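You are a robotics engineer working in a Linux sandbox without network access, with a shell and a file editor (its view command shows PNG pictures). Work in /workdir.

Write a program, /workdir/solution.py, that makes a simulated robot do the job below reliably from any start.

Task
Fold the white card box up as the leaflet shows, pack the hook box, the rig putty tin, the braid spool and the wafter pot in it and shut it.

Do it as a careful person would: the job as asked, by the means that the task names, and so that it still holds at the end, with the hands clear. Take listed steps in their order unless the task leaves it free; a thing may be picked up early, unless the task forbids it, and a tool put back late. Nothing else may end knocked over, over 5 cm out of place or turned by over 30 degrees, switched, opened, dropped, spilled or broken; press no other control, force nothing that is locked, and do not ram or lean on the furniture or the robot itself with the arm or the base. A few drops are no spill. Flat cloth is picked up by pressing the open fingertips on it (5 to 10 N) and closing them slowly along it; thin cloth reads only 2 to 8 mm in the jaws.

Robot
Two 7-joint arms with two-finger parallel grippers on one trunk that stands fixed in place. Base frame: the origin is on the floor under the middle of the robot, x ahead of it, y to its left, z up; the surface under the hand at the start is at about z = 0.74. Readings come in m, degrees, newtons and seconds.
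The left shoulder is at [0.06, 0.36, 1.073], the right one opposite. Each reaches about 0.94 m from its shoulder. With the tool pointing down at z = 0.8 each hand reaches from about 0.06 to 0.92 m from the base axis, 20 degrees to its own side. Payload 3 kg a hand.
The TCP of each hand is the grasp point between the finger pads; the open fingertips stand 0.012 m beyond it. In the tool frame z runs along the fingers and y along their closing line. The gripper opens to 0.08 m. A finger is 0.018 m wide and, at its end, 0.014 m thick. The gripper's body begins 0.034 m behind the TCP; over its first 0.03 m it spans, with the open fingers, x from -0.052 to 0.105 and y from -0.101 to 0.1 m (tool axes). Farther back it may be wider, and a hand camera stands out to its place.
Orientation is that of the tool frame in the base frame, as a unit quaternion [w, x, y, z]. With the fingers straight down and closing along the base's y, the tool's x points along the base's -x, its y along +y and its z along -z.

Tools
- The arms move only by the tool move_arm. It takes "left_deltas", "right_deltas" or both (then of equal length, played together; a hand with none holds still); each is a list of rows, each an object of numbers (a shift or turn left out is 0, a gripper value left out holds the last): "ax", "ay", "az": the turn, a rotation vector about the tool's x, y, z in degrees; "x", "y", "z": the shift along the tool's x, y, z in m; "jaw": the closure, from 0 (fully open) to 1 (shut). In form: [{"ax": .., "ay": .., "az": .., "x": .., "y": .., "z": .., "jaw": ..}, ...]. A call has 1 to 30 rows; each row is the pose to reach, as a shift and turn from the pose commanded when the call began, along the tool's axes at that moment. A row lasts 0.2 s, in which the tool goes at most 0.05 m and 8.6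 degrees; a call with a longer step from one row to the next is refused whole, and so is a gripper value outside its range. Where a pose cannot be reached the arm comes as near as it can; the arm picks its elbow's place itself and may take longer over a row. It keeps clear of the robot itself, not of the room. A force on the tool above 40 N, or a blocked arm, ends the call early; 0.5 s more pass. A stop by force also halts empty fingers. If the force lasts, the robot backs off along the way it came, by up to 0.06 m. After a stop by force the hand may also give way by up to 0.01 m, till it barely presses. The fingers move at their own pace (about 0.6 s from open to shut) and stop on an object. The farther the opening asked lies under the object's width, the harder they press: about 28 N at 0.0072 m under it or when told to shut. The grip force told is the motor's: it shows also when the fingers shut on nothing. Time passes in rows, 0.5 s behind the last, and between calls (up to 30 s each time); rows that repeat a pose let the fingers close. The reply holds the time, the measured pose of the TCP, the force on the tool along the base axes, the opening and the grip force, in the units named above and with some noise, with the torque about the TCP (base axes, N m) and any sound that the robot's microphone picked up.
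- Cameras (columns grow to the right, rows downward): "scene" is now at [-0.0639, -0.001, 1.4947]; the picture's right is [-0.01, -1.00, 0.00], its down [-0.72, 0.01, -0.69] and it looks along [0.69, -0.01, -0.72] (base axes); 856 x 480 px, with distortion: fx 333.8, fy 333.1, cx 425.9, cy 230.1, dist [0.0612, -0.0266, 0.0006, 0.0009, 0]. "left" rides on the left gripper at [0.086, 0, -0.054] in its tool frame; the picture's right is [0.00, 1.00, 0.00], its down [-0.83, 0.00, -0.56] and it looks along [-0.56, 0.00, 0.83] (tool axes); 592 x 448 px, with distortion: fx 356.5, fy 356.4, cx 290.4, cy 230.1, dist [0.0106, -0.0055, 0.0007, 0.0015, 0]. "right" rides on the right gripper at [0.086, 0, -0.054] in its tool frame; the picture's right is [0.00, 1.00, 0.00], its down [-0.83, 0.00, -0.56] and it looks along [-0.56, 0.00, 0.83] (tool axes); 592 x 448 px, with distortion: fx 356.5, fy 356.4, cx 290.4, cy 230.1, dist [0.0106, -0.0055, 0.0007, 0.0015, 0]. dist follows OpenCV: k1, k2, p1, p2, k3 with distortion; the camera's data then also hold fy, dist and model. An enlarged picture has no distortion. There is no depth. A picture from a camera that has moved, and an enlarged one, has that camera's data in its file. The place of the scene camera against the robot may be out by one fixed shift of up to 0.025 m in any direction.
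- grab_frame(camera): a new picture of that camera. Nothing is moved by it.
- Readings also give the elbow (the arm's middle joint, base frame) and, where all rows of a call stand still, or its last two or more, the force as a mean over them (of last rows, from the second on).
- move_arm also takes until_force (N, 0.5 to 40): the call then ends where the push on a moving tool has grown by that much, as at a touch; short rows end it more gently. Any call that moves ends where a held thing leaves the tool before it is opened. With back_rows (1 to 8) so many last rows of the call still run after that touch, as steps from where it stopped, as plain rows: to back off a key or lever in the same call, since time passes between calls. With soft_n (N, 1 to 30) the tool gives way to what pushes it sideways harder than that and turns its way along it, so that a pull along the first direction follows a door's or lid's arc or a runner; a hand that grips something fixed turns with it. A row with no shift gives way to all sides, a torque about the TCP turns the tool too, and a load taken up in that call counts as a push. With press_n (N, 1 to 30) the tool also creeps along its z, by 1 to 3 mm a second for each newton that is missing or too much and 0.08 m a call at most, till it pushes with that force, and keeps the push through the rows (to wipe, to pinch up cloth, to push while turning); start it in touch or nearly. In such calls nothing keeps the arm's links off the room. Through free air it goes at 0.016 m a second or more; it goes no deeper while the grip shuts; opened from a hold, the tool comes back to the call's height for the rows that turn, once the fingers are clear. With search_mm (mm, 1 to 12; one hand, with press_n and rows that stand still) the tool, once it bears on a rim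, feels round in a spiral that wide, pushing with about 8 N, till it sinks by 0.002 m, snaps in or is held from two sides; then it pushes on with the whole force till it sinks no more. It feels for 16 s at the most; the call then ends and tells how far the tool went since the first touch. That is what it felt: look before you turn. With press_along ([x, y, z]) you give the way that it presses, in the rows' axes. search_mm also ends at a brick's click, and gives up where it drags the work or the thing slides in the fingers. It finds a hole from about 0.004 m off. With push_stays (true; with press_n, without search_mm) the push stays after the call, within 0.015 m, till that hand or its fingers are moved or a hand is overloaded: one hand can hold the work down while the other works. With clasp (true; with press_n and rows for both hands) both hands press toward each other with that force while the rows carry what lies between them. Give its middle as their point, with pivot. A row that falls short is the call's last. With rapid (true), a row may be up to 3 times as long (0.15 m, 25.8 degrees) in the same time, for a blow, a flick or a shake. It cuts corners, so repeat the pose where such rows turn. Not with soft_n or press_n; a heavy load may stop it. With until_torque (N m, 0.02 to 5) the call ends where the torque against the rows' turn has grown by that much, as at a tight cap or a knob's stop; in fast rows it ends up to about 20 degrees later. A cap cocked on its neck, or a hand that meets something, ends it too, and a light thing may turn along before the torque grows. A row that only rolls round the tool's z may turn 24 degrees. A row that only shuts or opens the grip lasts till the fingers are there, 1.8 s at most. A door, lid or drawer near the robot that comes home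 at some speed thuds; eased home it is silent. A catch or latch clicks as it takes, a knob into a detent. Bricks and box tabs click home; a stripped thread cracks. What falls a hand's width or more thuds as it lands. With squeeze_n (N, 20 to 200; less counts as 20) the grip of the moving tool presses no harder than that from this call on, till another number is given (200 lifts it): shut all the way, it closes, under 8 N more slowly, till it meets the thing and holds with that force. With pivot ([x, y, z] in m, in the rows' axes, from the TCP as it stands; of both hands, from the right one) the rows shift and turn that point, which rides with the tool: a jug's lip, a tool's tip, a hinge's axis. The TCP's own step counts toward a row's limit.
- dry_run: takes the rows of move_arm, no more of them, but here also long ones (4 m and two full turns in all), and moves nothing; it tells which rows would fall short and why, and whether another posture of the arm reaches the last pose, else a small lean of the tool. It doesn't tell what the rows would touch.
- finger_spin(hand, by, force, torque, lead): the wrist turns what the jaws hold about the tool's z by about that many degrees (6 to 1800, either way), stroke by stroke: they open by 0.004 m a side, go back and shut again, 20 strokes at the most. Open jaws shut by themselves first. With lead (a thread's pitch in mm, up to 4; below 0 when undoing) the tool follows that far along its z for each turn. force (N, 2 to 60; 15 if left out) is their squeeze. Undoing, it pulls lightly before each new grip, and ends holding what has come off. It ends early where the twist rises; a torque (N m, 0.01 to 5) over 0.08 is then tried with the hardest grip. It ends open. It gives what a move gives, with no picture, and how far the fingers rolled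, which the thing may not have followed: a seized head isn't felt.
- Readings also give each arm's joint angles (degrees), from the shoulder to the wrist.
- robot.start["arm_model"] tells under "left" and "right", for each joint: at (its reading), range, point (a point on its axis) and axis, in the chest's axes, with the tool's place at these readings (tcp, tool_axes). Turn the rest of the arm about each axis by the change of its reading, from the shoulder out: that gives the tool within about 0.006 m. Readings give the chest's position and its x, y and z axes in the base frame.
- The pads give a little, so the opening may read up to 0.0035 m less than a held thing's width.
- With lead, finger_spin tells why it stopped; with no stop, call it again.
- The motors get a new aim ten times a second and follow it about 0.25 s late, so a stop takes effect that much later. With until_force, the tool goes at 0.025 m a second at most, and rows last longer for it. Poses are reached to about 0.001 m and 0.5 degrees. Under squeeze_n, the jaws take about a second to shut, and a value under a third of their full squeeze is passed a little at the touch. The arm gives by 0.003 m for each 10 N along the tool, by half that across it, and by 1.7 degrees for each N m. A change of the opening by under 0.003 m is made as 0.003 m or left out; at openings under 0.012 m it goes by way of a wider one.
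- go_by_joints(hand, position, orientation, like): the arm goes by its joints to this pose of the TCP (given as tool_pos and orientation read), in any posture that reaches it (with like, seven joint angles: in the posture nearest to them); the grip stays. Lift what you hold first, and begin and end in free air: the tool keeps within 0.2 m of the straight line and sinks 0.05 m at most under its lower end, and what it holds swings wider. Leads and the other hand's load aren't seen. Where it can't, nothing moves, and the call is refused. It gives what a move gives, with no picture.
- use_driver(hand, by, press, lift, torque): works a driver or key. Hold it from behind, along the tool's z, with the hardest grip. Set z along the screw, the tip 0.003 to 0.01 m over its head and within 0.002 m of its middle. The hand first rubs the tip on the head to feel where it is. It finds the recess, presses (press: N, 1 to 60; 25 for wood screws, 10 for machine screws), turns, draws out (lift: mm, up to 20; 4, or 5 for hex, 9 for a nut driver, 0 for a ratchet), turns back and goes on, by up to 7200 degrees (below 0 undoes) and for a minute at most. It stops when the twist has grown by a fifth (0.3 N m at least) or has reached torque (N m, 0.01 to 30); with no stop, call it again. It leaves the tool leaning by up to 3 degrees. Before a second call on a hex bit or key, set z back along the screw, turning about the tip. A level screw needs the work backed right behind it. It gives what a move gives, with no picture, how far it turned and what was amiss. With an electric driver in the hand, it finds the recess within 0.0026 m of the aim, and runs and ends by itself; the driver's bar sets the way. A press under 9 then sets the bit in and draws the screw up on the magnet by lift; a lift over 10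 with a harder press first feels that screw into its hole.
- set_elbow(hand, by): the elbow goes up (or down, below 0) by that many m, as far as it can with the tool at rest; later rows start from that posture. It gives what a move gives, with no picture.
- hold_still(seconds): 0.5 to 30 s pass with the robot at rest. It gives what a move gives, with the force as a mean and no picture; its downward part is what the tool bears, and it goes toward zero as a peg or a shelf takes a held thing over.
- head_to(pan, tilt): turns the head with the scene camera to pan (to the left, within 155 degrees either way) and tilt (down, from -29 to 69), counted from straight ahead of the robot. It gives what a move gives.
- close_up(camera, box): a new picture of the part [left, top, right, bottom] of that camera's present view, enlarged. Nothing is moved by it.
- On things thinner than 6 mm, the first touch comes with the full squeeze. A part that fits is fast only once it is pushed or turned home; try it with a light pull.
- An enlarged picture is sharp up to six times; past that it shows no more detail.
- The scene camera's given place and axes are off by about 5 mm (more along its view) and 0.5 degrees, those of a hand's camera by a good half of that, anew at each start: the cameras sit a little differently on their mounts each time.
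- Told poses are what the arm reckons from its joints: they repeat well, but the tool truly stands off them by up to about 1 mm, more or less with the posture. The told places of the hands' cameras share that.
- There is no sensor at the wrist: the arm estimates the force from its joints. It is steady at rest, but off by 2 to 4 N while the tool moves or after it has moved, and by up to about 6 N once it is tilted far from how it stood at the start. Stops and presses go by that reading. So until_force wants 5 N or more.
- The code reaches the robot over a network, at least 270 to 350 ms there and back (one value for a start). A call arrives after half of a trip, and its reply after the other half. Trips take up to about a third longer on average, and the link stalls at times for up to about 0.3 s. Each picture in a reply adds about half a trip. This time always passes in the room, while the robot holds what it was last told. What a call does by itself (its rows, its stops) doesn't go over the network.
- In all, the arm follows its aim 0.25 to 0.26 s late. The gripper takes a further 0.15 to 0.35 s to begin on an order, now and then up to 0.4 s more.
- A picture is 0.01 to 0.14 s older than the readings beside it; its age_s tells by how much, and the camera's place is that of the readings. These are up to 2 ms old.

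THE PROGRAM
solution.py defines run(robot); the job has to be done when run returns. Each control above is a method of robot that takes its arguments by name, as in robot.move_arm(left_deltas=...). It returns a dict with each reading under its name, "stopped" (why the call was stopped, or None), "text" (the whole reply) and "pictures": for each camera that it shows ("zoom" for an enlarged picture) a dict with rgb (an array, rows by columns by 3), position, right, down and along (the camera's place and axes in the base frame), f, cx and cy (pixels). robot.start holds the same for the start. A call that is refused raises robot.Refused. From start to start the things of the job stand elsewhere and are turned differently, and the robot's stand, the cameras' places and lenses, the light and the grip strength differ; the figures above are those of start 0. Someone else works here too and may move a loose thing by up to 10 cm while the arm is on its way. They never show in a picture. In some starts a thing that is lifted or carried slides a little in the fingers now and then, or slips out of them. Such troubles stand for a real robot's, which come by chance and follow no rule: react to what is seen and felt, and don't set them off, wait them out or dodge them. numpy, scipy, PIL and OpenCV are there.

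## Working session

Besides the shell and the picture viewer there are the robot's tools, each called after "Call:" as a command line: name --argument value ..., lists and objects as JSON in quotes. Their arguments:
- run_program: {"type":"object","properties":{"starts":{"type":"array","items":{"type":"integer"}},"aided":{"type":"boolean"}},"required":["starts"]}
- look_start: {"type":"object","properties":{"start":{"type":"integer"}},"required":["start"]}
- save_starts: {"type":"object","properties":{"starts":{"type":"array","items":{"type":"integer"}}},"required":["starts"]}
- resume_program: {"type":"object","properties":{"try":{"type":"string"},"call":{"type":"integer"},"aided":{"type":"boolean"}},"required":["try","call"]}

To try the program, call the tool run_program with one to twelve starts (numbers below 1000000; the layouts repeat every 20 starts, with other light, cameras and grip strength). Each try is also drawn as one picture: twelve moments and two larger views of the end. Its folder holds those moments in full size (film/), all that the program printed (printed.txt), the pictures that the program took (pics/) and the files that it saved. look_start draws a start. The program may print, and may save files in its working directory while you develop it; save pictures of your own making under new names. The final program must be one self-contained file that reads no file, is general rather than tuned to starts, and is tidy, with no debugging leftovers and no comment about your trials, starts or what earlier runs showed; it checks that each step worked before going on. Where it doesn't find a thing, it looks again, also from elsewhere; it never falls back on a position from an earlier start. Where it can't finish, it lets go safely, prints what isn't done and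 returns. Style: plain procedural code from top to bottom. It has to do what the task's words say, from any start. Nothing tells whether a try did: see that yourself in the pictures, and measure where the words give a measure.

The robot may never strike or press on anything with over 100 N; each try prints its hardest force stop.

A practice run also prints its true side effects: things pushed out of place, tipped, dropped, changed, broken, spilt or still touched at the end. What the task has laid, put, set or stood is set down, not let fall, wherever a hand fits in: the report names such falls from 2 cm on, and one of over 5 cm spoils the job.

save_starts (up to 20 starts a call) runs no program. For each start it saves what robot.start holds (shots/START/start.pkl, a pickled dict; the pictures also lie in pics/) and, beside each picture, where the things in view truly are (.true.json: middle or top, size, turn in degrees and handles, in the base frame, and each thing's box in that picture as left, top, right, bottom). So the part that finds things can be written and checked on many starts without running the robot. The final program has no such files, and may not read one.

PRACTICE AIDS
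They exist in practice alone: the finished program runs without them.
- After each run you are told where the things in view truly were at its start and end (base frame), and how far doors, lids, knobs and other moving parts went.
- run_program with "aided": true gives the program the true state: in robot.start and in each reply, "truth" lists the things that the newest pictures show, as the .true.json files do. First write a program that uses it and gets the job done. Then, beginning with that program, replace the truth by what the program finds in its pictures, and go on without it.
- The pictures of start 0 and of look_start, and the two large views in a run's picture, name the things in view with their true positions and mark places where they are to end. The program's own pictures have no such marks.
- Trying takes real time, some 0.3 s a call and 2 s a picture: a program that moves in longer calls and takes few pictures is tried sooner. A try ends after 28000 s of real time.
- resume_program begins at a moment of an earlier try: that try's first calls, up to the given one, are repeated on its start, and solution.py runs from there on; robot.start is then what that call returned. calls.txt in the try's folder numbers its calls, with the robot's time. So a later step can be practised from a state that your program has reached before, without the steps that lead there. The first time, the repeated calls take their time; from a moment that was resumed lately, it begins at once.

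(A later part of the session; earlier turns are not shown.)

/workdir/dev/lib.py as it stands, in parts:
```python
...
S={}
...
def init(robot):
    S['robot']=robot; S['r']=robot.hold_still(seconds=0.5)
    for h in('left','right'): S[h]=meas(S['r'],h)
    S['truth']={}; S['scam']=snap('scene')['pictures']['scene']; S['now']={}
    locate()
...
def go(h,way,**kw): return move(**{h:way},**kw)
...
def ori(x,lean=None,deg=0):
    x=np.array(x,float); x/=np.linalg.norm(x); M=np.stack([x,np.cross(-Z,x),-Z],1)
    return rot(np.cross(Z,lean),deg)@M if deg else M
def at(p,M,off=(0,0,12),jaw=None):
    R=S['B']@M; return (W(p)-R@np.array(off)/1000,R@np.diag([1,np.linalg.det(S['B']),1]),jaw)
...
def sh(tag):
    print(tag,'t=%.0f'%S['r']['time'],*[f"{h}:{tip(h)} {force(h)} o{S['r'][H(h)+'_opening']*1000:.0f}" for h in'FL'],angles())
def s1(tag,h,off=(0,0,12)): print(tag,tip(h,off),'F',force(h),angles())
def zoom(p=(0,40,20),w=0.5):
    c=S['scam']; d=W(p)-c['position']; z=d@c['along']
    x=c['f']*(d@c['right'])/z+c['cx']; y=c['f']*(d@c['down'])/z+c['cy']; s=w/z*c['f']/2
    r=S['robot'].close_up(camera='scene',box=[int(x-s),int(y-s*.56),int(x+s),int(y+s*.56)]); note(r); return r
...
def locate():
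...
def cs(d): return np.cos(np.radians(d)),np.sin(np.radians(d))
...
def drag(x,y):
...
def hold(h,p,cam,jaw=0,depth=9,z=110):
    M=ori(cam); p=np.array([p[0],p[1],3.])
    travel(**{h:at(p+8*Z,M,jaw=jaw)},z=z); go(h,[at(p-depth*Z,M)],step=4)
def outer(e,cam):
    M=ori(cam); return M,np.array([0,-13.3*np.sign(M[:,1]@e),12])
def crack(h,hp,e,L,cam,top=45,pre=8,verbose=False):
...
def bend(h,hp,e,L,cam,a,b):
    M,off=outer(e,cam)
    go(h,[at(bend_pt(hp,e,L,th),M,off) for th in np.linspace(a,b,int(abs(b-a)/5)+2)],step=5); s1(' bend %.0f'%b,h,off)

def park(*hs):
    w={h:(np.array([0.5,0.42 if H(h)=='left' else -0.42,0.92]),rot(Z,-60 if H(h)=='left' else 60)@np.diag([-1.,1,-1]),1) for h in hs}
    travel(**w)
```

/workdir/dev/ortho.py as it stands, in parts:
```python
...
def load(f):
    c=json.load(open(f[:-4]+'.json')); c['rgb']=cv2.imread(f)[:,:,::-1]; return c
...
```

Call:
run_program --starts '[0]' --aided true

```text
start 0: the program ran to its end; ended at 105 s after 46 calls; force stops 0; side effects: dp box is still touched; dp box back is still touched; dp box right side is still touched; picture: runs/015_start0/film.png
truly, at the start (base frame, m): white card box middle [0.614, 0.031, 0.741], turned 167.0 degrees; hook box middle [0.766, -0.426, 0.749], turned 150.0 degrees; white card box inside top [0.614, 0.029, 0.743], turned 167.0 degrees; rig putty tin middle [0.815, -0.316, 0.749], turned 7.0 degrees; braid spool middle [0.492, 0.287, 0.749], turned -140.0 degrees; wafter pot middle [0.818, 0.241, 0.753], turned 23.0 degrees; white card box right front ear middle [0.521, 0.173, 0.741], turned to -0.0 degrees (shut 90.0, open 0.0); white card box right side middle [0.494, 0.059, 0.741], turned to 0.0 degrees (shut 90.0, open 0.0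); white card box wall top middle [0.648, 0.175, 0.741], turned to -0.0 degrees (shut 90.0, open 0.0); white card box front wall middle [0.641, 0.146, 0.741], turned to -0.0 degrees (shut 90.0, open 0.0); white card box inner wall middle [0.655, 0.204, 0.741], turned to -0.0 degrees (shut 90.0, open 0.0); white card box left lid wing middle [0.67, -0.223, 0.741], turned to 0.0 degrees (shut 90.0, open 0.0); white card box lid middle [0.561, -0.194, 0.741], turned to 0.0 degrees (shut 90.0, open 0.0); white card box lid flap middle [0.536, -0.3, 0.741], turned to 0.0 degrees (shut 90.0, open 0.0); white card box left back ear middle [0.707, -0.112, 0.741], turned to 0.0 degrees (shut 90.0, open 0.0); white card box back wall middle [0.587, -0.084, 0.741], turned to -0.0 degrees (shut 90.0, open 0.0)
truly, at the end (base frame, m): white card box middle [0.517, 0.04, 0.741], turned 176.0 degrees; hook box middle [0.766, -0.426, 0.749], turned 150.0 degrees; white card box inside top [0.517, 0.039, 0.743], turned 176.0 degrees; braid spool middle [0.492, 0.287, 0.749], turned -140.0 degrees; wafter pot middle [0.818, 0.241, 0.753], turned 23.0 degrees; white card box back wall middle [0.508, -0.077, 0.741], turned to -0.0 degrees (shut 90.0, open 0.0); white card box right front ear middle [0.426, 0.166, 0.768], turned to -0.7 degrees (shut 90.0, open 0.0); white card box right side middle [0.417, 0.048, 0.768], turned to 81.3 degrees (shut 90.0, open 0.0); white card box left back ear middle [0.63, -0.086, 0.742], turned to 0.0 degrees (shut 90.0, open 0.0); white card box left side middle [0.64, 0.031, 0.742], turned to 0.0 degrees (shut 90.0, open 0.0); white card box right back ear middle [0.407, -0.069, 0.768], turned to -0.7 degrees (shut 90.0, open 0.0); white card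 box front wall middle [0.526, 0.158, 0.742], turned to -0.0 degrees (shut 90.0, open 0.0); white card box wall top middle [0.528, 0.188, 0.742], turned to 0.0 degrees (shut 90.0, open 0.0); white card box lid middle [0.499, -0.19, 0.741], turned to 0.0 degrees (shut 90.0, open 0.0); white card box inner wall middle [0.531, 0.217, 0.742], turned to -0.0 degrees (shut 90.0, open 0.0); white card box left lid wing middle [0.611, -0.202, 0.742], turned to 0.0 degrees (shut 90.0, open 0.0)
truly, parts that move: white card box right front ear turns from 90 (shut) to 0 (open) degrees: -0 at the start, -0.7 to -0 on the way, -0.7 at the end; white card box right side turns from 90 (shut) to 0 (open) degrees: 0 at the start, 0 to 134.6 on the way, 81.3 at the end; white card box wall top turns from 90 (shut) to 0 (open) degrees: -0 at the start, -0 to -0 on the way, 0 at the end; white card box front wall turns from 90 (shut) to 0 (open) degrees: -0 at the start, -0 to -0 on the way, -0 at the end; white card box inner wall turns from 90 (shut) to 0 (open) degrees: -0 at the start, -0 to -0 on the way, -0 at the end; white card box left lid wing turns from 90 (shut) to 0 (open) degrees: 0 at the start, 0 to 0 on the way, 0 at the end; white card box lid turns from 90 (shut) to 0 (open) degrees: 0 at the start, 0 to 0 on the way, 0 at the end; white card box lid flap turns from 90 (shut) to 0 (open) degrees: 0 at the start, 0 to 0 on the way, 0 at the end
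moved [-20.1   0.4] yaw 3.6
hold t=30 F:[  34.9 -378.6  168.3] [-0.1  0.6  0.7] o0 L:[-20.5  29.3   3.1] [ 3.7  4.7 19.3] o80 
 in [145.3 -30.7   0.2] F [ 9.8 -1.4  3.7] 
 top [144.3 -30.8   6.1] F [ 6.5  0.1 -1.6] rs=6.6
 top [143.  -31.   13.6] F [ 8.7 -0.4 -3.1] rs=14.9
 top [140.2 -30.9  21.8] F [ 8.1  0.1 -2.3] rs=23.8
 top [135.9 -31.   29.7] F [ 6.2  0.6 -2.1] rs=32.9
 top [131.2 -30.6  36.1] F [ 6.4  0.6 -0.6] rs=40.7
 rel [159.3 -30.3   8.2] F [0.5 0.9 0.8] rs=15.3
 t=52 F:[172.6 -30.2   8.2] [0.5 0.9 0.8] o0 L:[-23.5  28.7   3. ] [-3.8  1.2 17.2] o80 rs=15.3
moved [-4.  -0.2] yaw 0.4
hold t=59 F:[177.2 -28.7   8.5] [1.  1.7 0.5] o0 L:[-34.9  74.8   3.1] [ 5.3  5.3 20.1] o80 rs=15.3
 bend 70 [118.8 -66.1  44.5] F [ 6.4 -1.   2.9] rs=61.9
 bend 15 [147.8 -65.    7.1] F [0.2 0.6 0.2] rs=29.3
 bend 90 [ 98.6 -64.6  48.9] F [3.1 1.  2.3] rs=86.2
 bend 35 [141.1 -65.6  23.6] F [-0.1  1.7  0.3] rs=42.9
 bend 105 [ 86.1 -64.7  48. ] F [ 3.9 -0.2  2.6] rs=100.6
 bend 50 [131.8 -64.7  34.8] F [0.7 1.3 0.7] rs=50.4
 bend 120 [ 75.1 -65.   44. ] F [1.6 0.6 3.7] rs=114.9
 bend 65 [120.1 -64.4  42.1] F [1.2 1.9 0.6] rs=61.6
 bend 130 [ 68.3 -64.7  39.7] F [1.9 1.  3.2] rs=125.2
 bend 75 [112.4 -65.2  45.9] F [0.3 0.9 0.2] rs=71.2
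 bend 140 [ 62.5 -64.6  34.8] F [1.3 2.1 5.7] rbe=-0.6 rfe=-0.5 rs=134.6
 bend 85 [103.  -64.4  47.6] F [ 0.7  0.2 -0.7] rbe=-0.7 rfe=-0.7 rs=81.7
moved [-2.9 -1. ] yaw 0.3
 t=104 F:[119.5 -62.7  47.6] [ 0.7  0.3 -0.7] o0 L:[-34.6  74.7   3.2] [-0.7  2.9 18.1] o80 rbe=-0.7 rfe=-0.7 rs=81.3
```

```bash
cd /workdir; ls; ls dev runs; cat dev/lib.py; cat dev/e11.py; cat dev/mk.sh
```

```text
dev
pics
runs
shots
solution.py
start0
dev:
e1.py
e10.py
e11.py
e2.py
e3.py
e4.py
e5.py
e6.py
e7.py
e8.py
e9.py
lib.py
mk.sh
mont.py
ortho.py

runs:
002_start0
003_start0
004_start0
005_start0
006_start0
007_start0
008_start0
009_start0
010_start0
011_start0
012_start0
013_start0
014_start0
015_start0
import numpy as np, cv2
from scipy.spatial.transform import Rotation as Rot
np.set_printoptions(precision=1,suppress=True,linewidth=160)
S={}
U,V,Z=np.eye(3)
def q2R(q): return Rot.from_quat([q[1],q[2],q[3],q[0]]).as_matrix()
def rot(axis,deg):
    a=np.array(axis,float); return Rot.from_rotvec(a/np.linalg.norm(a)*np.radians(deg)).as_matrix()
def meas(r,h): return np.array(r[h+'_tool_pos']),q2R(r[h+'_orientation'])
def init(robot):
    S['robot']=robot; S['r']=robot.hold_still(seconds=0.5)
    for h in('left','right'): S[h]=meas(S['r'],h)
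    S['truth']={}; S['scam']=snap('scene')['pictures']['scene']; S['now']={}
    locate()
def note(r):
    if 'truth' in r:
        S['now']={t['name'].replace('white card box ',''):t for t in r['truth']}; S['truth'].update(S['now'])
def short(n): return ''.join(w[0] for w in n.split()) if ' ' in n else n
def angles(): return ' '.join(f"{short(n)}={t['now']:.1f}" for n,t in sorted(S['now'].items()) if 'now' in t and abs(t['now'])>0.4)
def ang(n): return S['truth'][n]['now']
def dense(start,way,step=0.03,turn=7):
    out=[];p0,R0=start
    for w in way:
        p,R=np.array(w[0],float),w[1]; j=w[2] if len(w)>2 else None
        rv=Rot.from_matrix(R0.T@R).as_rotvec()
        n=max(1,int(np.ceil(max(np.linalg.norm(p-p0)/step,np.degrees(np.linalg.norm(rv))/turn)-1e-6)))
        for k in range(1,n+1): out.append((p0+(p-p0)*k/n,R0@Rot.from_rotvec(rv*k/n).as_matrix(),j))
        p0,R0=p,R
    return out
def rows(h,seq):
    p0,R0=S[h]; out=[]
    for p,R,j in seq:
        d=R0.T@(p-p0); a=np.degrees(Rot.from_matrix(R0.T@R).as_rotvec())
        row=dict(x=float(d[0]),y=float(d[1]),z=float(d[2]),ax=float(a[0]),ay=float(a[1]),az=float(a[2]))
        if j is not None: row['jaw']=float(j)
        out.append(row)
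    return out
def H(h): return S.get('hands',{}).get(h,h)
def move(F=None,L=None,step=30,turn=8,**kw):
    seqs={H(h):dense(S[H(h)],w,step/1000,turn) for h,w in(('F',F),('L',L)) if w}
    n=max(len(s) for s in seqs.values())
    for s in seqs.values(): s+= [s[-1]]*(n-len(s))
    for i in range(0,n,30):
        r=S['robot'].move_arm(**{h+'_deltas':rows(h,s[i:i+30]) for h,s in seqs.items()},**kw)
        S['r']=r; note(r)
        for h,s in seqs.items():
            S[h]=s[i:i+30][-1][:2]
            if r['stopped'] or np.linalg.norm(meas(r,h)[0]-S[h][0])>0.02:
                print('RESYNC',h,(meas(r,h)[0]-S[h][0])*1000); S[h]=meas(r,h)
        for l in r['text'].split('\n'):
            if not l.startswith(('time','left_','right_','left joints','right joints','chest','head')): print('TEXT',l[:300])
        if r['stopped']: break
    return r
def go(h,way,**kw): return move(**{h:way},**kw)
def snap(cam):
    r=S['robot'].grab_frame(camera=H(cam)); note(r); return r
def W(p): return S['c']+S['B']@np.array(p,float)/1000
def inbox(p): return S['B'].T@(np.array(p)-S['c'])*1000
def ori(x,lean=None,deg=0):
    x=np.array(x,float); x/=np.linalg.norm(x); M=np.stack([x,np.cross(-Z,x),-Z],1)
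    return rot(np.cross(Z,lean),deg)@M if deg else M
def at(p,M,off=(0,0,12),jaw=None):
    R=S['B']@M; return (W(p)-R@np.array(off)/1000,R@np.diag([1,np.linalg.det(S['B']),1]),jaw)
def tip(h,off=(0,0,12)):
    p,R=meas(S['r'],H(h)); return inbox(p+R@np.diag([1,np.linalg.det(S['B']),1])@np.array(off)/1000)
def force(h): return S['B'].T@np.array(S['r'][H(h)+'_wrist_force'])
def sh(tag):
    print(tag,'t=%.0f'%S['r']['time'],*[f"{h}:{tip(h)} {force(h)} o{S['r'][H(h)+'_opening']*1000:.0f}" for h in'FL'],angles())
def s1(tag,h,off=(0,0,12)): print(tag,tip(h,off),'F',force(h),angles())
def zoom(p=(0,40,20),w=0.5):
    c=S['scam']; d=W(p)-c['position']; z=d@c['along']
    x=c['f']*(d@c['right'])/z+c['cx']; y=c['f']*(d@c['down'])/z+c['cy']; s=w/z*c['f']/2
    r=S['robot'].close_up(camera='scene',box=[int(x-s),int(y-s*.56),int(x+s),int(y+s*.56)]); note(r); return r
def setframe(c,v):
    v=np.array([v[0],v[1],0]); v/=np.linalg.norm(v); u=np.cross(v,Z); u*=-np.sign(u[0])
    S['c']=np.array([c[0],c[1],0.74]); S['B']=np.stack([u,v,Z],1)
    S['hands']=dict(F='left',L='right') if v[1]<0 else dict(F='right',L='left')
def locate():
    T=S['now'] or S['truth']; b=S['truth']['white card box']; a=np.radians(b['yaw'])
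    P=[(0,0)]; Q=[b['centre'][:2]]
    for n,p in(('left side',(-96.5,0)),('right side',(96.5,0)),('front wall',(0,-91.5)),('back wall',(0,91.5))):
        if n in T: P.append(p); Q.append(T[n]['pivot'][:2])
    if 'back wall' in T and T['back wall']['now']<2:
        for n,p in(('lid',(0,144.6)),('lid flap',(0,317.5))):
            if n in T: P.append(p); Q.append(T[n]['pivot'][:2])
    P=np.array(P)/1000; Q=np.array(Q); p=P-P.mean(0); q=Q-Q.mean(0)
    a=np.arctan2((p[:,0]*q[:,1]-p[:,1]*q[:,0]).sum()+0.004*np.sin(a),(p*q).sum()+0.004*np.cos(a))
    R=rot(Z,np.degrees(a))[:2,:2]; c=Q.mean(0)-R@P.mean(0)
    if 'c' in S: print('moved',inbox([*c,0.74])[:2],'yaw %.1f'%np.degrees(np.arcsin(S['B'][:2,0]@R[:,1])))
    setframe(c,R[:,1])
def cs(d): return np.cos(np.radians(d)),np.sin(np.radians(d))
def yaw_of(R): return np.degrees(np.arctan2(-R[1,0],-R[0,0]))
def travel(F=None,L=None,z=110):
    """up, across (turning the way the wrist allows), down to the pose"""
    ways={}
    for h,w in(('F',F),('L',L)):
        if not w: continue
        p0,R0=S[H(h)]; p1,R1=w[:2]; lo=-270 if H(h)=='left' else -90
        y0,y1=[(yaw_of(R)-lo-(30 if lo==-270 else -30))%360 for R in(R0,R1)]
        top=0.752+z/1000; a=np.array([*p0[:2],max(p0[2],top)]); b=np.array([*p1[:2],max(p1[2],top)])
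        mid=rot(Z,yaw_of(R0)+(y1-y0)/2)@np.diag([-1.,1,-1])
        ways[h]=[[(a,R0)],[((a+b)/2,mid,w[2]),(b,R1,w[2])] if abs(y1-y0)>100 else [(b,R1,w[2])],[w]]
    for k in range(3): move(**{h:w[k] for h,w in ways.items()},step=40)
def drag(x,y):
    M=ori(U); pf,pl=np.array([0,-40,0]),np.array([0,240,0])
    travel(F=at(pf+10*Z,M,jaw=1),L=at(pl+10*Z,M,jaw=1))
    move(F=[at(pf-1*Z,M)],L=[at(pl-1*Z,M)],step=4)
    c0,v0=S['c'].copy(),S['B'][:,1].copy(); c1=np.array([x,y*-np.sign(v0[1]),0.74]); v1=V*np.sign(v0[1])
    f,l=[],[]
    for t in np.linspace(0,1,21)[1:]:
        setframe(c0+(c1-c0)*t,v0+(v1-v0)*t); f.append(at(pf-1*Z,M)); l.append(at(pl-1*Z,M))
    move(F=f,L=l); move(F=[at(pf+30*Z,M)],L=[at(pl+30*Z,M)])
def hold(h,p,cam,jaw=0,depth=9,z=110):
    M=ori(cam); p=np.array([p[0],p[1],3.])
    travel(**{h:at(p+8*Z,M,jaw=jaw)},z=z); go(h,[at(p-depth*Z,M)],step=4)
def outer(e,cam):
    M=ori(cam); return M,np.array([0,-13.3*np.sign(M[:,1]@e),12])
def crack(h,hp,e,L,cam,top=45,pre=8,verbose=False):
    M,off=outer(e,cam); hp=np.array([hp[0],hp[1],0.]); zb=-0.3
    travel(**{h:at(hp+e*(L+7)+8*Z,M,off,1)})
    go(h,[at(hp+e*(L+6)+zb*Z,M,off),at(hp+e*(L-pre)+zb*Z,M,off)],step=3); s1(' in',h,off)
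    way=[]
    for th in np.arange(3,top+1,3):
        c,s=cs(th); way.append(at(hp+e*(L*c-pre+th*0.05)+(L*s+zb)*Z,M,off))
    for w in ([way] if not verbose else [way[i:i+3] for i in range(0,len(way),3)]):
        go(h,w,step=2); s1(' top',h,off)
    go(h,[at(hp+e*(L*c-pre)+(L*s-6)*Z,M,off),at(hp+e*(L+10)+8*Z,M,off)],step=3); s1(' rel',h,off)
def bend_pt(hp,e,L,th,d=7):
    c,s=cs(th); hp=np.array([hp[0],hp[1],1.5])
    if th<90: return hp+e*(L*c+1.5*s)+Z*max(L*s-1.5*c-d,0.5)
    return hp+e*((L-d)*c+1.5*s)+Z*((L-d)*s-1.5*c)
def bend(h,hp,e,L,cam,a,b):
    M,off=outer(e,cam)
    go(h,[at(bend_pt(hp,e,L,th),M,off) for th in np.linspace(a,b,int(abs(b-a)/5)+2)],step=5); s1(' bend %.0f'%b,h,off)

def park(*hs):
    w={h:(np.array([0.5,0.42 if H(h)=='left' else -0.42,0.92]),rot(Z,-60 if H(h)=='left' else 60)@np.diag([-1.,1,-1]),1) for h in hs}
    travel(**w)
def run(robot):
    init(robot)
    drag(0.49,0.04); park('F','L'); zoom(); locate()
    hold('L',(-20,30),-U); sh('hold')
    crack('F',(96.5,-30),U,53,-V,verbose=True); sh('')
    go('L',[at((-20,30,20),ori(-U))]); zoom(); locate()
    hold('L',(-35,75),-U,z=20); sh('hold')
    M,off=outer(U,-V); hp=(96.5,-65)
    go('F',[at((160,-65,8),M,off)]); a=15
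    for b in(70,90,105,120,130,140):
        bend('F',hp,U,53,-V,a,b); a=b-55; bend('F',hp,U,53,-V,b,a)
    zoom(); locate(); sh('')
#!/bin/bash
cd /workdir/dev; cat "$@" > ../solution.py; python3 -c "import ast;ast.parse(open('/workdir/solution.py').read())"
```

View /workdir/start0/pics/000_scene.png

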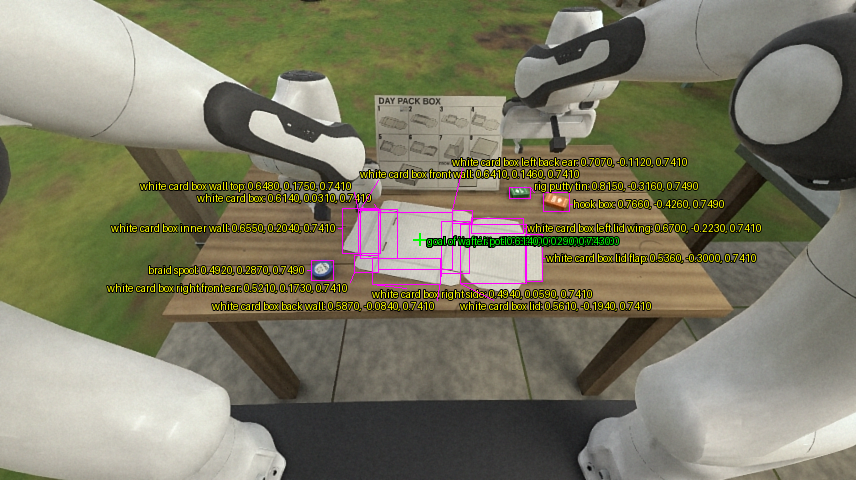

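```bash
cd /workdir; ls runs/002_start0/pics runs/003_start0/pics runs/015_start0 runs/015_start0/pics pics; python3 -c "
import json
d=json.load(open('shots/0/pics/000_scene.true.json'))
for t in (d if isinstance(d,list) else d['things']): print(t)
" | cut -c1-420
```

```text
pics:

runs/002_start0/pics:
000_left.json
000_left.png
000_right.json
000_right.png
000_scene.json
000_scene.png
001_zoom.json
001_zoom.png
002_zoom.json
002_zoom.png
003_zoom.json
003_zoom.png
004_zoom.json
004_zoom.png
005_zoom.json
005_zoom.png
006_zoom.json
006_zoom.png

runs/003_start0/pics:
000_left.json
000_left.png
000_right.json
000_right.png
000_scene.json
000_scene.png
002_left.json
002_left.png
003_zoom.json
003_zoom.png
004_zoom.json
004_zoom.png
005_zoom.json
005_zoom.png
006_zoom.json
006_zoom.png
009_right.json
009_right.png
010_zoom.json
010_zoom.png
011_zoom.json
011_zoom.png
012_zoom.json
012_zoom.png
013_zoom.json
013_zoom.png

runs/015_start0:
calls.txt
film
film.png
pics
printed.txt
solution.py

runs/015_start0/pics:
000_left.json
000_left.png
000_right.json
000_right.png
000_scene.json
000_scene.png
002_scene.json
002_scene.png
015_zoom.json
015_zoom.png
036_zoom.json
036_zoom.png
061_zoom.json
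061_zoom.png
{'name': 'white card box', 'centre': [0.614, 0.031, 0.741], 'size': [0.193, 0.183, 0.003], 'yaw': 167.0, 'tilt': 0, 'foot_top_z': [0.74, 0.743], 'box': [378, 212, 452, 269]}
{'name': 'hook box', 'centre': [0.766, -0.426, 0.749], 'size': [0.05, 0.07, 0.018], 'yaw': 150.0, 'tilt': 0, 'foot_top_z': [0.74, 0.758], 'box': [543, 192, 569, 211]}
{'name': 'white card box inside', 'top': [0.614, 0.029, 0.743], 'size': [0.166, 0.146], 'yaw': 167.0}
{'name': 'rig putty tin', 'centre': [0.815, -0.316, 0.749], 'size': [0.04, 0.06, 0.018], 'yaw': 7.0, 'tilt': 0, 'foot_top_z': [0.74, 0.758], 'box': [509, 187, 530, 198]}
{'name': 'braid spool', 'centre': [0.492, 0.287, 0.749], 'size': [0.054, 0.054, 0.018], 'yaw': -140.0, 'tilt': 0, 'foot_top_z': [0.74, 0.758], 'box': [311, 260, 333, 280]}
{'name': 'wafter pot', 'centre': [0.818, 0.241, 0.753], 'size': [0.052, 0.052, 0.026], 'yaw': 23.0, 'tilt': 0, 'foot_top_z': [0.74, 0.766]}
{'name': 'white card box right front ear', 'centre': [0.521, 0.173, 0.741], 'handles': [[0.531, 0.195, 0.741]], 'moves': 'turns', 'axis': [0.97, -0.23, 0.0], 'pivot': [0.514, 0.145, 0.741], 'now': -0.0, 'shut_open': [90.0, 0.0], 'box': [354, 255, 378, 272]}
{'name': 'white card box right side', 'centre': [0.494, 0.059, 0.741], 'moves': 'turns', 'axis': [0.23, 0.97, 0.0], 'pivot': [0.52, 0.053, 0.741], 'now': 0.0, 'shut_open': [90.0, 0.0], 'box': [372, 258, 440, 284]}
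{'name': 'white card box wall top', 'centre': [0.648, 0.175, 0.741], 'moves': 'turns', 'axis': [0.97, -0.23, 0.0], 'pivot': [0.647, 0.172, 0.741], 'now': -0.0, 'shut_open': [90.0, 0.0], 'box': [358, 210, 380, 253]}
{'name': 'white card box front wall', 'centre': [0.641, 0.146, 0.741], 'moves': 'turns', 'axis': [0.97, -0.23, 0.0], 'pivot': [0.635, 0.12, 0.741], 'now': -0.0, 'shut_open': [90.0, 0.0], 'box': [360, 209, 397, 258]}
{'name': 'white card box inner wall', 'centre': [0.655, 0.204, 0.741], 'handles': [[0.659, 0.221, 0.741]], 'moves': 'turns', 'axis': [0.97, -0.23, 0.0], 'pivot': [0.649, 0.178, 0.741], 'now': -0.0, 'shut_open': [90.0, 0.0], 'box': [342, 208, 378, 253]}
{'name': 'white card box left lid wing', 'centre': [0.67, -0.223, 0.741], 'handles': [[0.683, -0.239, 0.741]], 'moves': 'turns', 'axis': [-0.23, -0.97, 0.0], 'pivot': [0.651, -0.215, 0.741], 'now': 0.0, 'shut_open': [90.0, 0.0], 'box': [471, 218, 523, 233]}
{'name': 'white card box lid', 'centre': [0.561, -0.194, 0.741], 'moves': 'turns', 'axis': [-0.97, 0.23, 0.0], 'pivot': [0.581, -0.11, 0.741], 'now': 0.0, 'shut_open': [90.0, 0.0], 'box': [460, 224, 526, 283]}
{'name': 'white card box lid flap', 'centre': [0.536, -0.3, 0.741], 'handles': [[0.533, -0.314, 0.741]], 'moves': 'turns', 'axis': [-0.97, 0.23, 0.0], 'pivot': [0.541, -0.278, 0.741], 'now': 0.0, 'shut_open': [90.0, 0.0], 'box': [525, 234, 542, 281]}
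{'name': 'white card box left back ear', 'centre': [0.707, -0.112, 0.741], 'handles': [[0.691, -0.131, 0.741]], 'moves': 'turns', 'axis': [-0.97, 0.23, 0.0], 'pivot': [0.714, -0.083, 0.741], 'now': 0.0, 'shut_open': [90.0, 0.0], 'box': [452, 210, 472, 223]}
{'name': 'white card box back wall', 'centre': [0.587, -0.084, 0.741], 'moves': 'turns', 'axis': [-0.97, 0.23, 0.0], 'pivot': [0.593, -0.058, 0.741], 'now': -0.0, 'shut_open': [90.0, 0.0], 'box': [441, 221, 469, 273]}
```

```bash
cd /workdir; python3 dev/mont.py /tmp/m.png 2 800 runs/002_start0/pics/00[1-6]_zoom.png; cat dev/mont.py; cat dev/ortho.py
```

```text
import sys
from PIL import Image, ImageDraw
# usage: mont.py out cols width files...
out,cols,w=sys.argv[1],int(sys.argv[2]),int(sys.argv[3]); fs=sys.argv[4:]
ims=[Image.open(f).convert('RGB') for f in fs]
ims=[im.resize((w,int(im.height*w/im.width)),Image.LANCZOS) for im in ims]
h=max(i.height for i in ims); n=(len(ims)+cols-1)//cols
W=Image.new('RGB',(w*cols,h*n))
for i,im in enumerate(ims):
    ImageDraw.Draw(im).text((3,3),fs[i].split('/')[-1][:-4],fill=(255,255,0))
    W.paste(im,((i%cols)*w,(i//cols)*h))
W.save(out)
import json,cv2,numpy as np
def load(f):
    c=json.load(open(f[:-4]+'.json')); c['rgb']=cv2.imread(f)[:,:,::-1]; return c
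def proj(c,P):
    d=P-np.array(c['position']); z=d@np.array(c['along']); x=d@np.array(c['right'])/z; y=d@np.array(c['down'])/z
    if 'dist' in c:
        k1,k2,p1,p2,k3=c['dist']; r2=x*x+y*y; g=1+k1*r2+k2*r2*r2+k3*r2**3
        x,y=x*g+2*p1*x*y+p2*(r2+2*x*x),y*g+p1*(r2+2*y*y)+2*p2*x*y
    return np.stack([c['f']*x+c['cx'],c.get('fy',c['f'])*y+c['cy']],-1)
```

View /tmp/m.png

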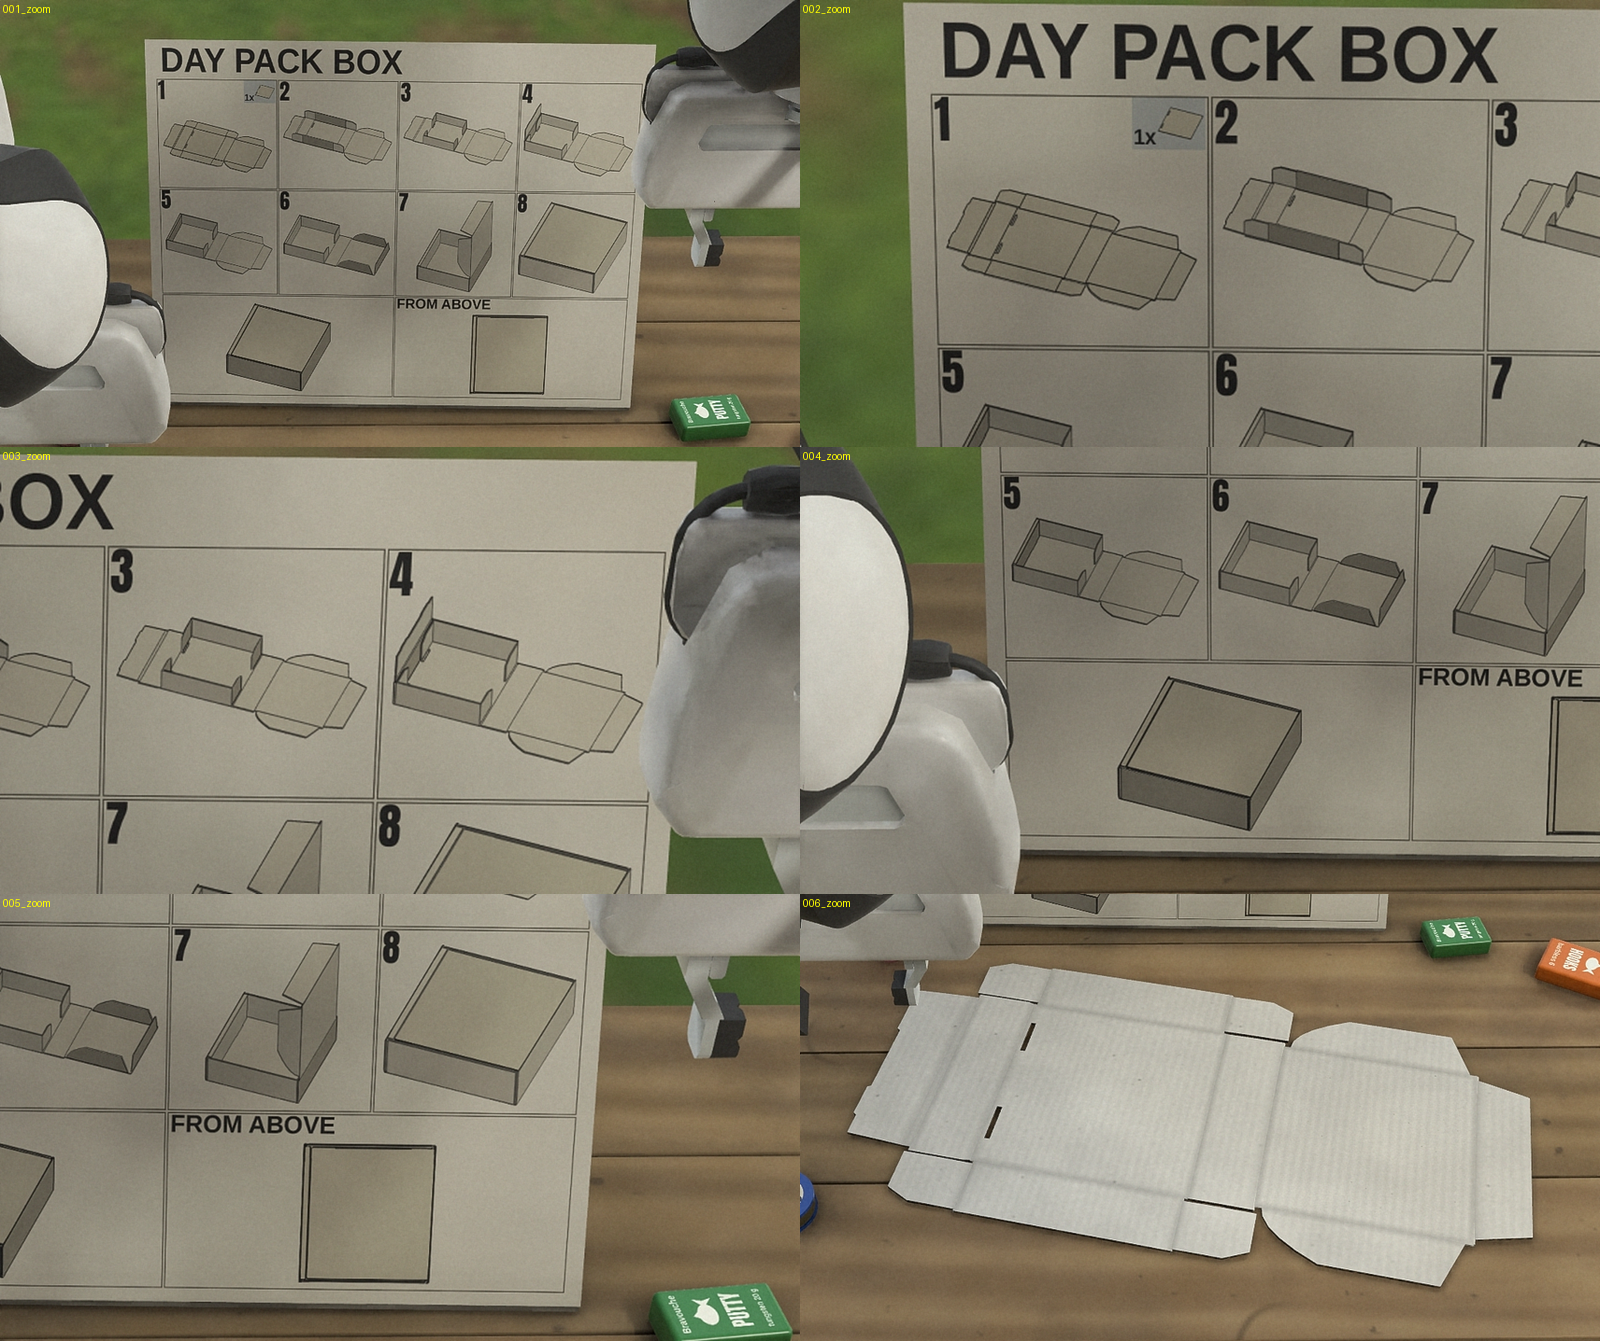

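```bash
cd /workdir; cat > dev/e12.py <<'EOF'

def run(robot):
    init(robot)
    drag(max(0.49,S['c'][0]-0.05),0.04); park('F','L'); zoom(); locate()
    n=min(('left side','right side'),key=lambda n:S['truth'][n]['pivot'][0])
    hold('L',(-20,30),-U)
    crack('F',(96.5,-30),U,53,-V)
    go('L',[at((-20,30,20),ori(-U))]); zoom(); locate()
    hold('L',(-35,75),-U,z=20)
    M,off=outer(U,-V); hp=(96.5,-65)
    go('F',[at((160,-65,8),M,off)]); a=15
    for b in(90,120,140,155,170,185):
        bend('F',hp,U,53,-V,a,b); a=b*0.6-30; bend('F',hp,U,53,-V,b,a)
    robot.hold_still(seconds=20); zoom(); sh('')
    # reverse bend from inside
    M,off=outer(-U,-V)
    go('F',[at((140,-65,70),M,off),at((70,-65,70),M,off),at((70,-65,40),M,off)])
    for th in (70,50,30):
        c,s=cs(th)
        go('F',[at((96.5+45*c,-65,1.5+45*s),M,off)],step=5); s1('back %d'%th,'F',off)
        go('F',[at((70,-65,40),M,off)],step=5); s1('  rel','F',off)
EOF
dev/mk.sh lib.py e12.py
```

```text
(no output)
```

Call:
run_program --starts '[0]' --aided true

```text
start 0: the program crashed; ended at 37 s after 21 calls; force stops 0; side effects: dp box is still touched; picture: runs/016_start0/film.png
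truly, at the start (base frame, m): white card box middle [0.614, 0.031, 0.741], turned 167.0 degrees; hook box middle [0.766, -0.426, 0.749], turned 150.0 degrees; white card box inside top [0.614, 0.029, 0.743], turned 167.0 degrees; rig putty tin middle [0.815, -0.316, 0.749], turned 7.0 degrees; braid spool middle [0.492, 0.287, 0.749], turned -140.0 degrees; wafter pot middle [0.818, 0.241, 0.753], turned 23.0 degrees; white card box right front ear middle [0.521, 0.173, 0.741], turned to -0.0 degrees (shut 90.0, open 0.0); white card box right side middle [0.494, 0.059, 0.741], turned to 0.0 degrees (shut 90.0, open 0.0); white card box wall top middle [0.648, 0.175, 0.741], turned to -0.0 degrees (shut 90.0, open 0.0); white card box front wall middle [0.641, 0.146, 0.741], turned to -0.0 degrees (shut 90.0, open 0.0); white card box inner wall middle [0.655, 0.204, 0.741], turned to -0.0 degrees (shut 90.0, open 0.0); white card box left lid wing middle [0.67, -0.223, 0.741], turned to 0.0 degrees (shut 90.0, open 0.0); white card box lid middle [0.561, -0.194, 0.741], turned to 0.0 degrees (shut 90.0, open 0.0); white card box lid flap middle [0.536, -0.3, 0.741], turned to 0.0 degrees (shut 90.0, open 0.0); white card box left back ear middle [0.707, -0.112, 0.741], turned to 0.0 degrees (shut 90.0, open 0.0); white card box back wall middle [0.587, -0.084, 0.741], turned to -0.0 degrees (shut 90.0, open 0.0)
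truly, at the end (base frame, m): white card box middle [0.583, 0.039, 0.741], turned 175.0 degrees; hook box middle [0.766, -0.426, 0.749], turned 150.0 degrees; white card box inside top [0.583, 0.038, 0.743], turned 175.0 degrees; rig putty tin middle [0.815, -0.316, 0.749], turned 7.0 degrees; braid spool middle [0.492, 0.287, 0.749], turned -140.0 degrees; wafter pot middle [0.818, 0.241, 0.753], turned 23.0 degrees; white card box back wall middle [0.573, -0.078, 0.741], turned to 0.0 degrees (shut 90.0, open 0.0); white card box left side middle [0.706, 0.03, 0.742], turned to 0.0 degrees (shut 90.0, open 0.0); white card box right side middle [0.46, 0.049, 0.742], turned to 0.0 degrees (shut 90.0, open 0.0); white card box left back ear middle [0.696, -0.088, 0.742], turned to 0.0 degrees (shut 90.0, open 0.0); white card box front wall middle [0.592, 0.157, 0.742], turned to 0.0 degrees (shut 90.0, open 0.0); white card box right front ear middle [0.47, 0.166, 0.742], turned to 0.0 degrees (shut 90.0, open 0.0); white card box right back ear middle [0.451, -0.068, 0.742], turned to 0.0 degrees (shut 90.0, open 0.0); white card box wall top middle [0.595, 0.187, 0.742], turned to -0.0 degrees (shut 90.0, open 0.0); white card box left front ear middle [0.715, 0.147, 0.742], turned to 0.0 degrees (shut 90.0, open 0.0); white card box lid middle [0.564, -0.191, 0.742], turned to -0.0 degrees (shut 90.0, open 0.0)
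truly, parts that move: white card box right front ear turns from 90 (shut) to 0 (open) degrees: -0 at the start, -0 to -0 on the way, 0 at the end; white card box right side turns from 90 (shut) to 0 (open) degrees: 0 at the start, 0 to 0 on the way, 0 at the end; white card box wall top turns from 90 (shut) to 0 (open) degrees: -0 at the start, -0 to -0 on the way, -0 at the end; white card box front wall turns from 90 (shut) to 0 (open) degrees: -0 at the start, -0 to -0 on the way, 0 at the end; white card box inner wall turns from 90 (shut) to 0 (open) degrees: -0 at the start, -0 to -0 on the way, -0 at the end; white card box left lid wing turns from 90 (shut) to 0 (open) degrees: 0 at the start, 0 to 0 on the way, 0 at the end; white card box lid turns from 90 (shut) to 0 (open) degrees: 0 at the start, 0 to 0 on the way, -0 at the end; white card box lid flap turns from 90 (shut) to 0 (open) degrees: 0 at the start, 0 to 0 on the way, 0 at the end
moved [-17.7   1.5] yaw 4.7
RESYNC left [ 0.3 -0.4 97. ]
TEXT left hand out of reach, approached as far as the arm can: row 1 (row 1: the arm would meet the other arm; short by 0.028 m and 0.0 degrees)
RESYNC left [-0.5 -0.5 86.2]
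TEXT left hand out of reach, approached as far as the arm can: row 2 (row 2: the arm would meet the other arm; short by 0.005 m and 0.0 degrees)
Traceback (most recent call last):
  File "solution.py", line 145, in run
    crack('F',(96.5,-30),U,53,-V)
    ~~~~~^^^^^^^^^^^^^^^^^^^^^^^^
  File "solution.py", line 121, in crack
    go(h,[at(hp+e*(L+6)+zb*Z,M,off),at(hp+e*(L-pre)+zb*Z,M,off)],step=3); s1(' in',h,off)
    ~~^^^^^^^^^^^^^^^^^^^^^^^^^^^^^^^^^^^^^^^^^^^^^^^^^^^^^^^^^^^^^^^^^^
  File "solution.py", line 54, in go
    def go(h,way,**kw): return move(**{h:way},**kw)
                               ~~~~^^^^^^^^^^^^^^^^
  File "solution.py", line 44, in move
    r=S['robot'].move_arm(**{h+'_deltas':rows(h,s[i:i+30]) for h,s in seqs.items()},**kw)
Refused: row 1 steps farther than a row can; nothing moved
```

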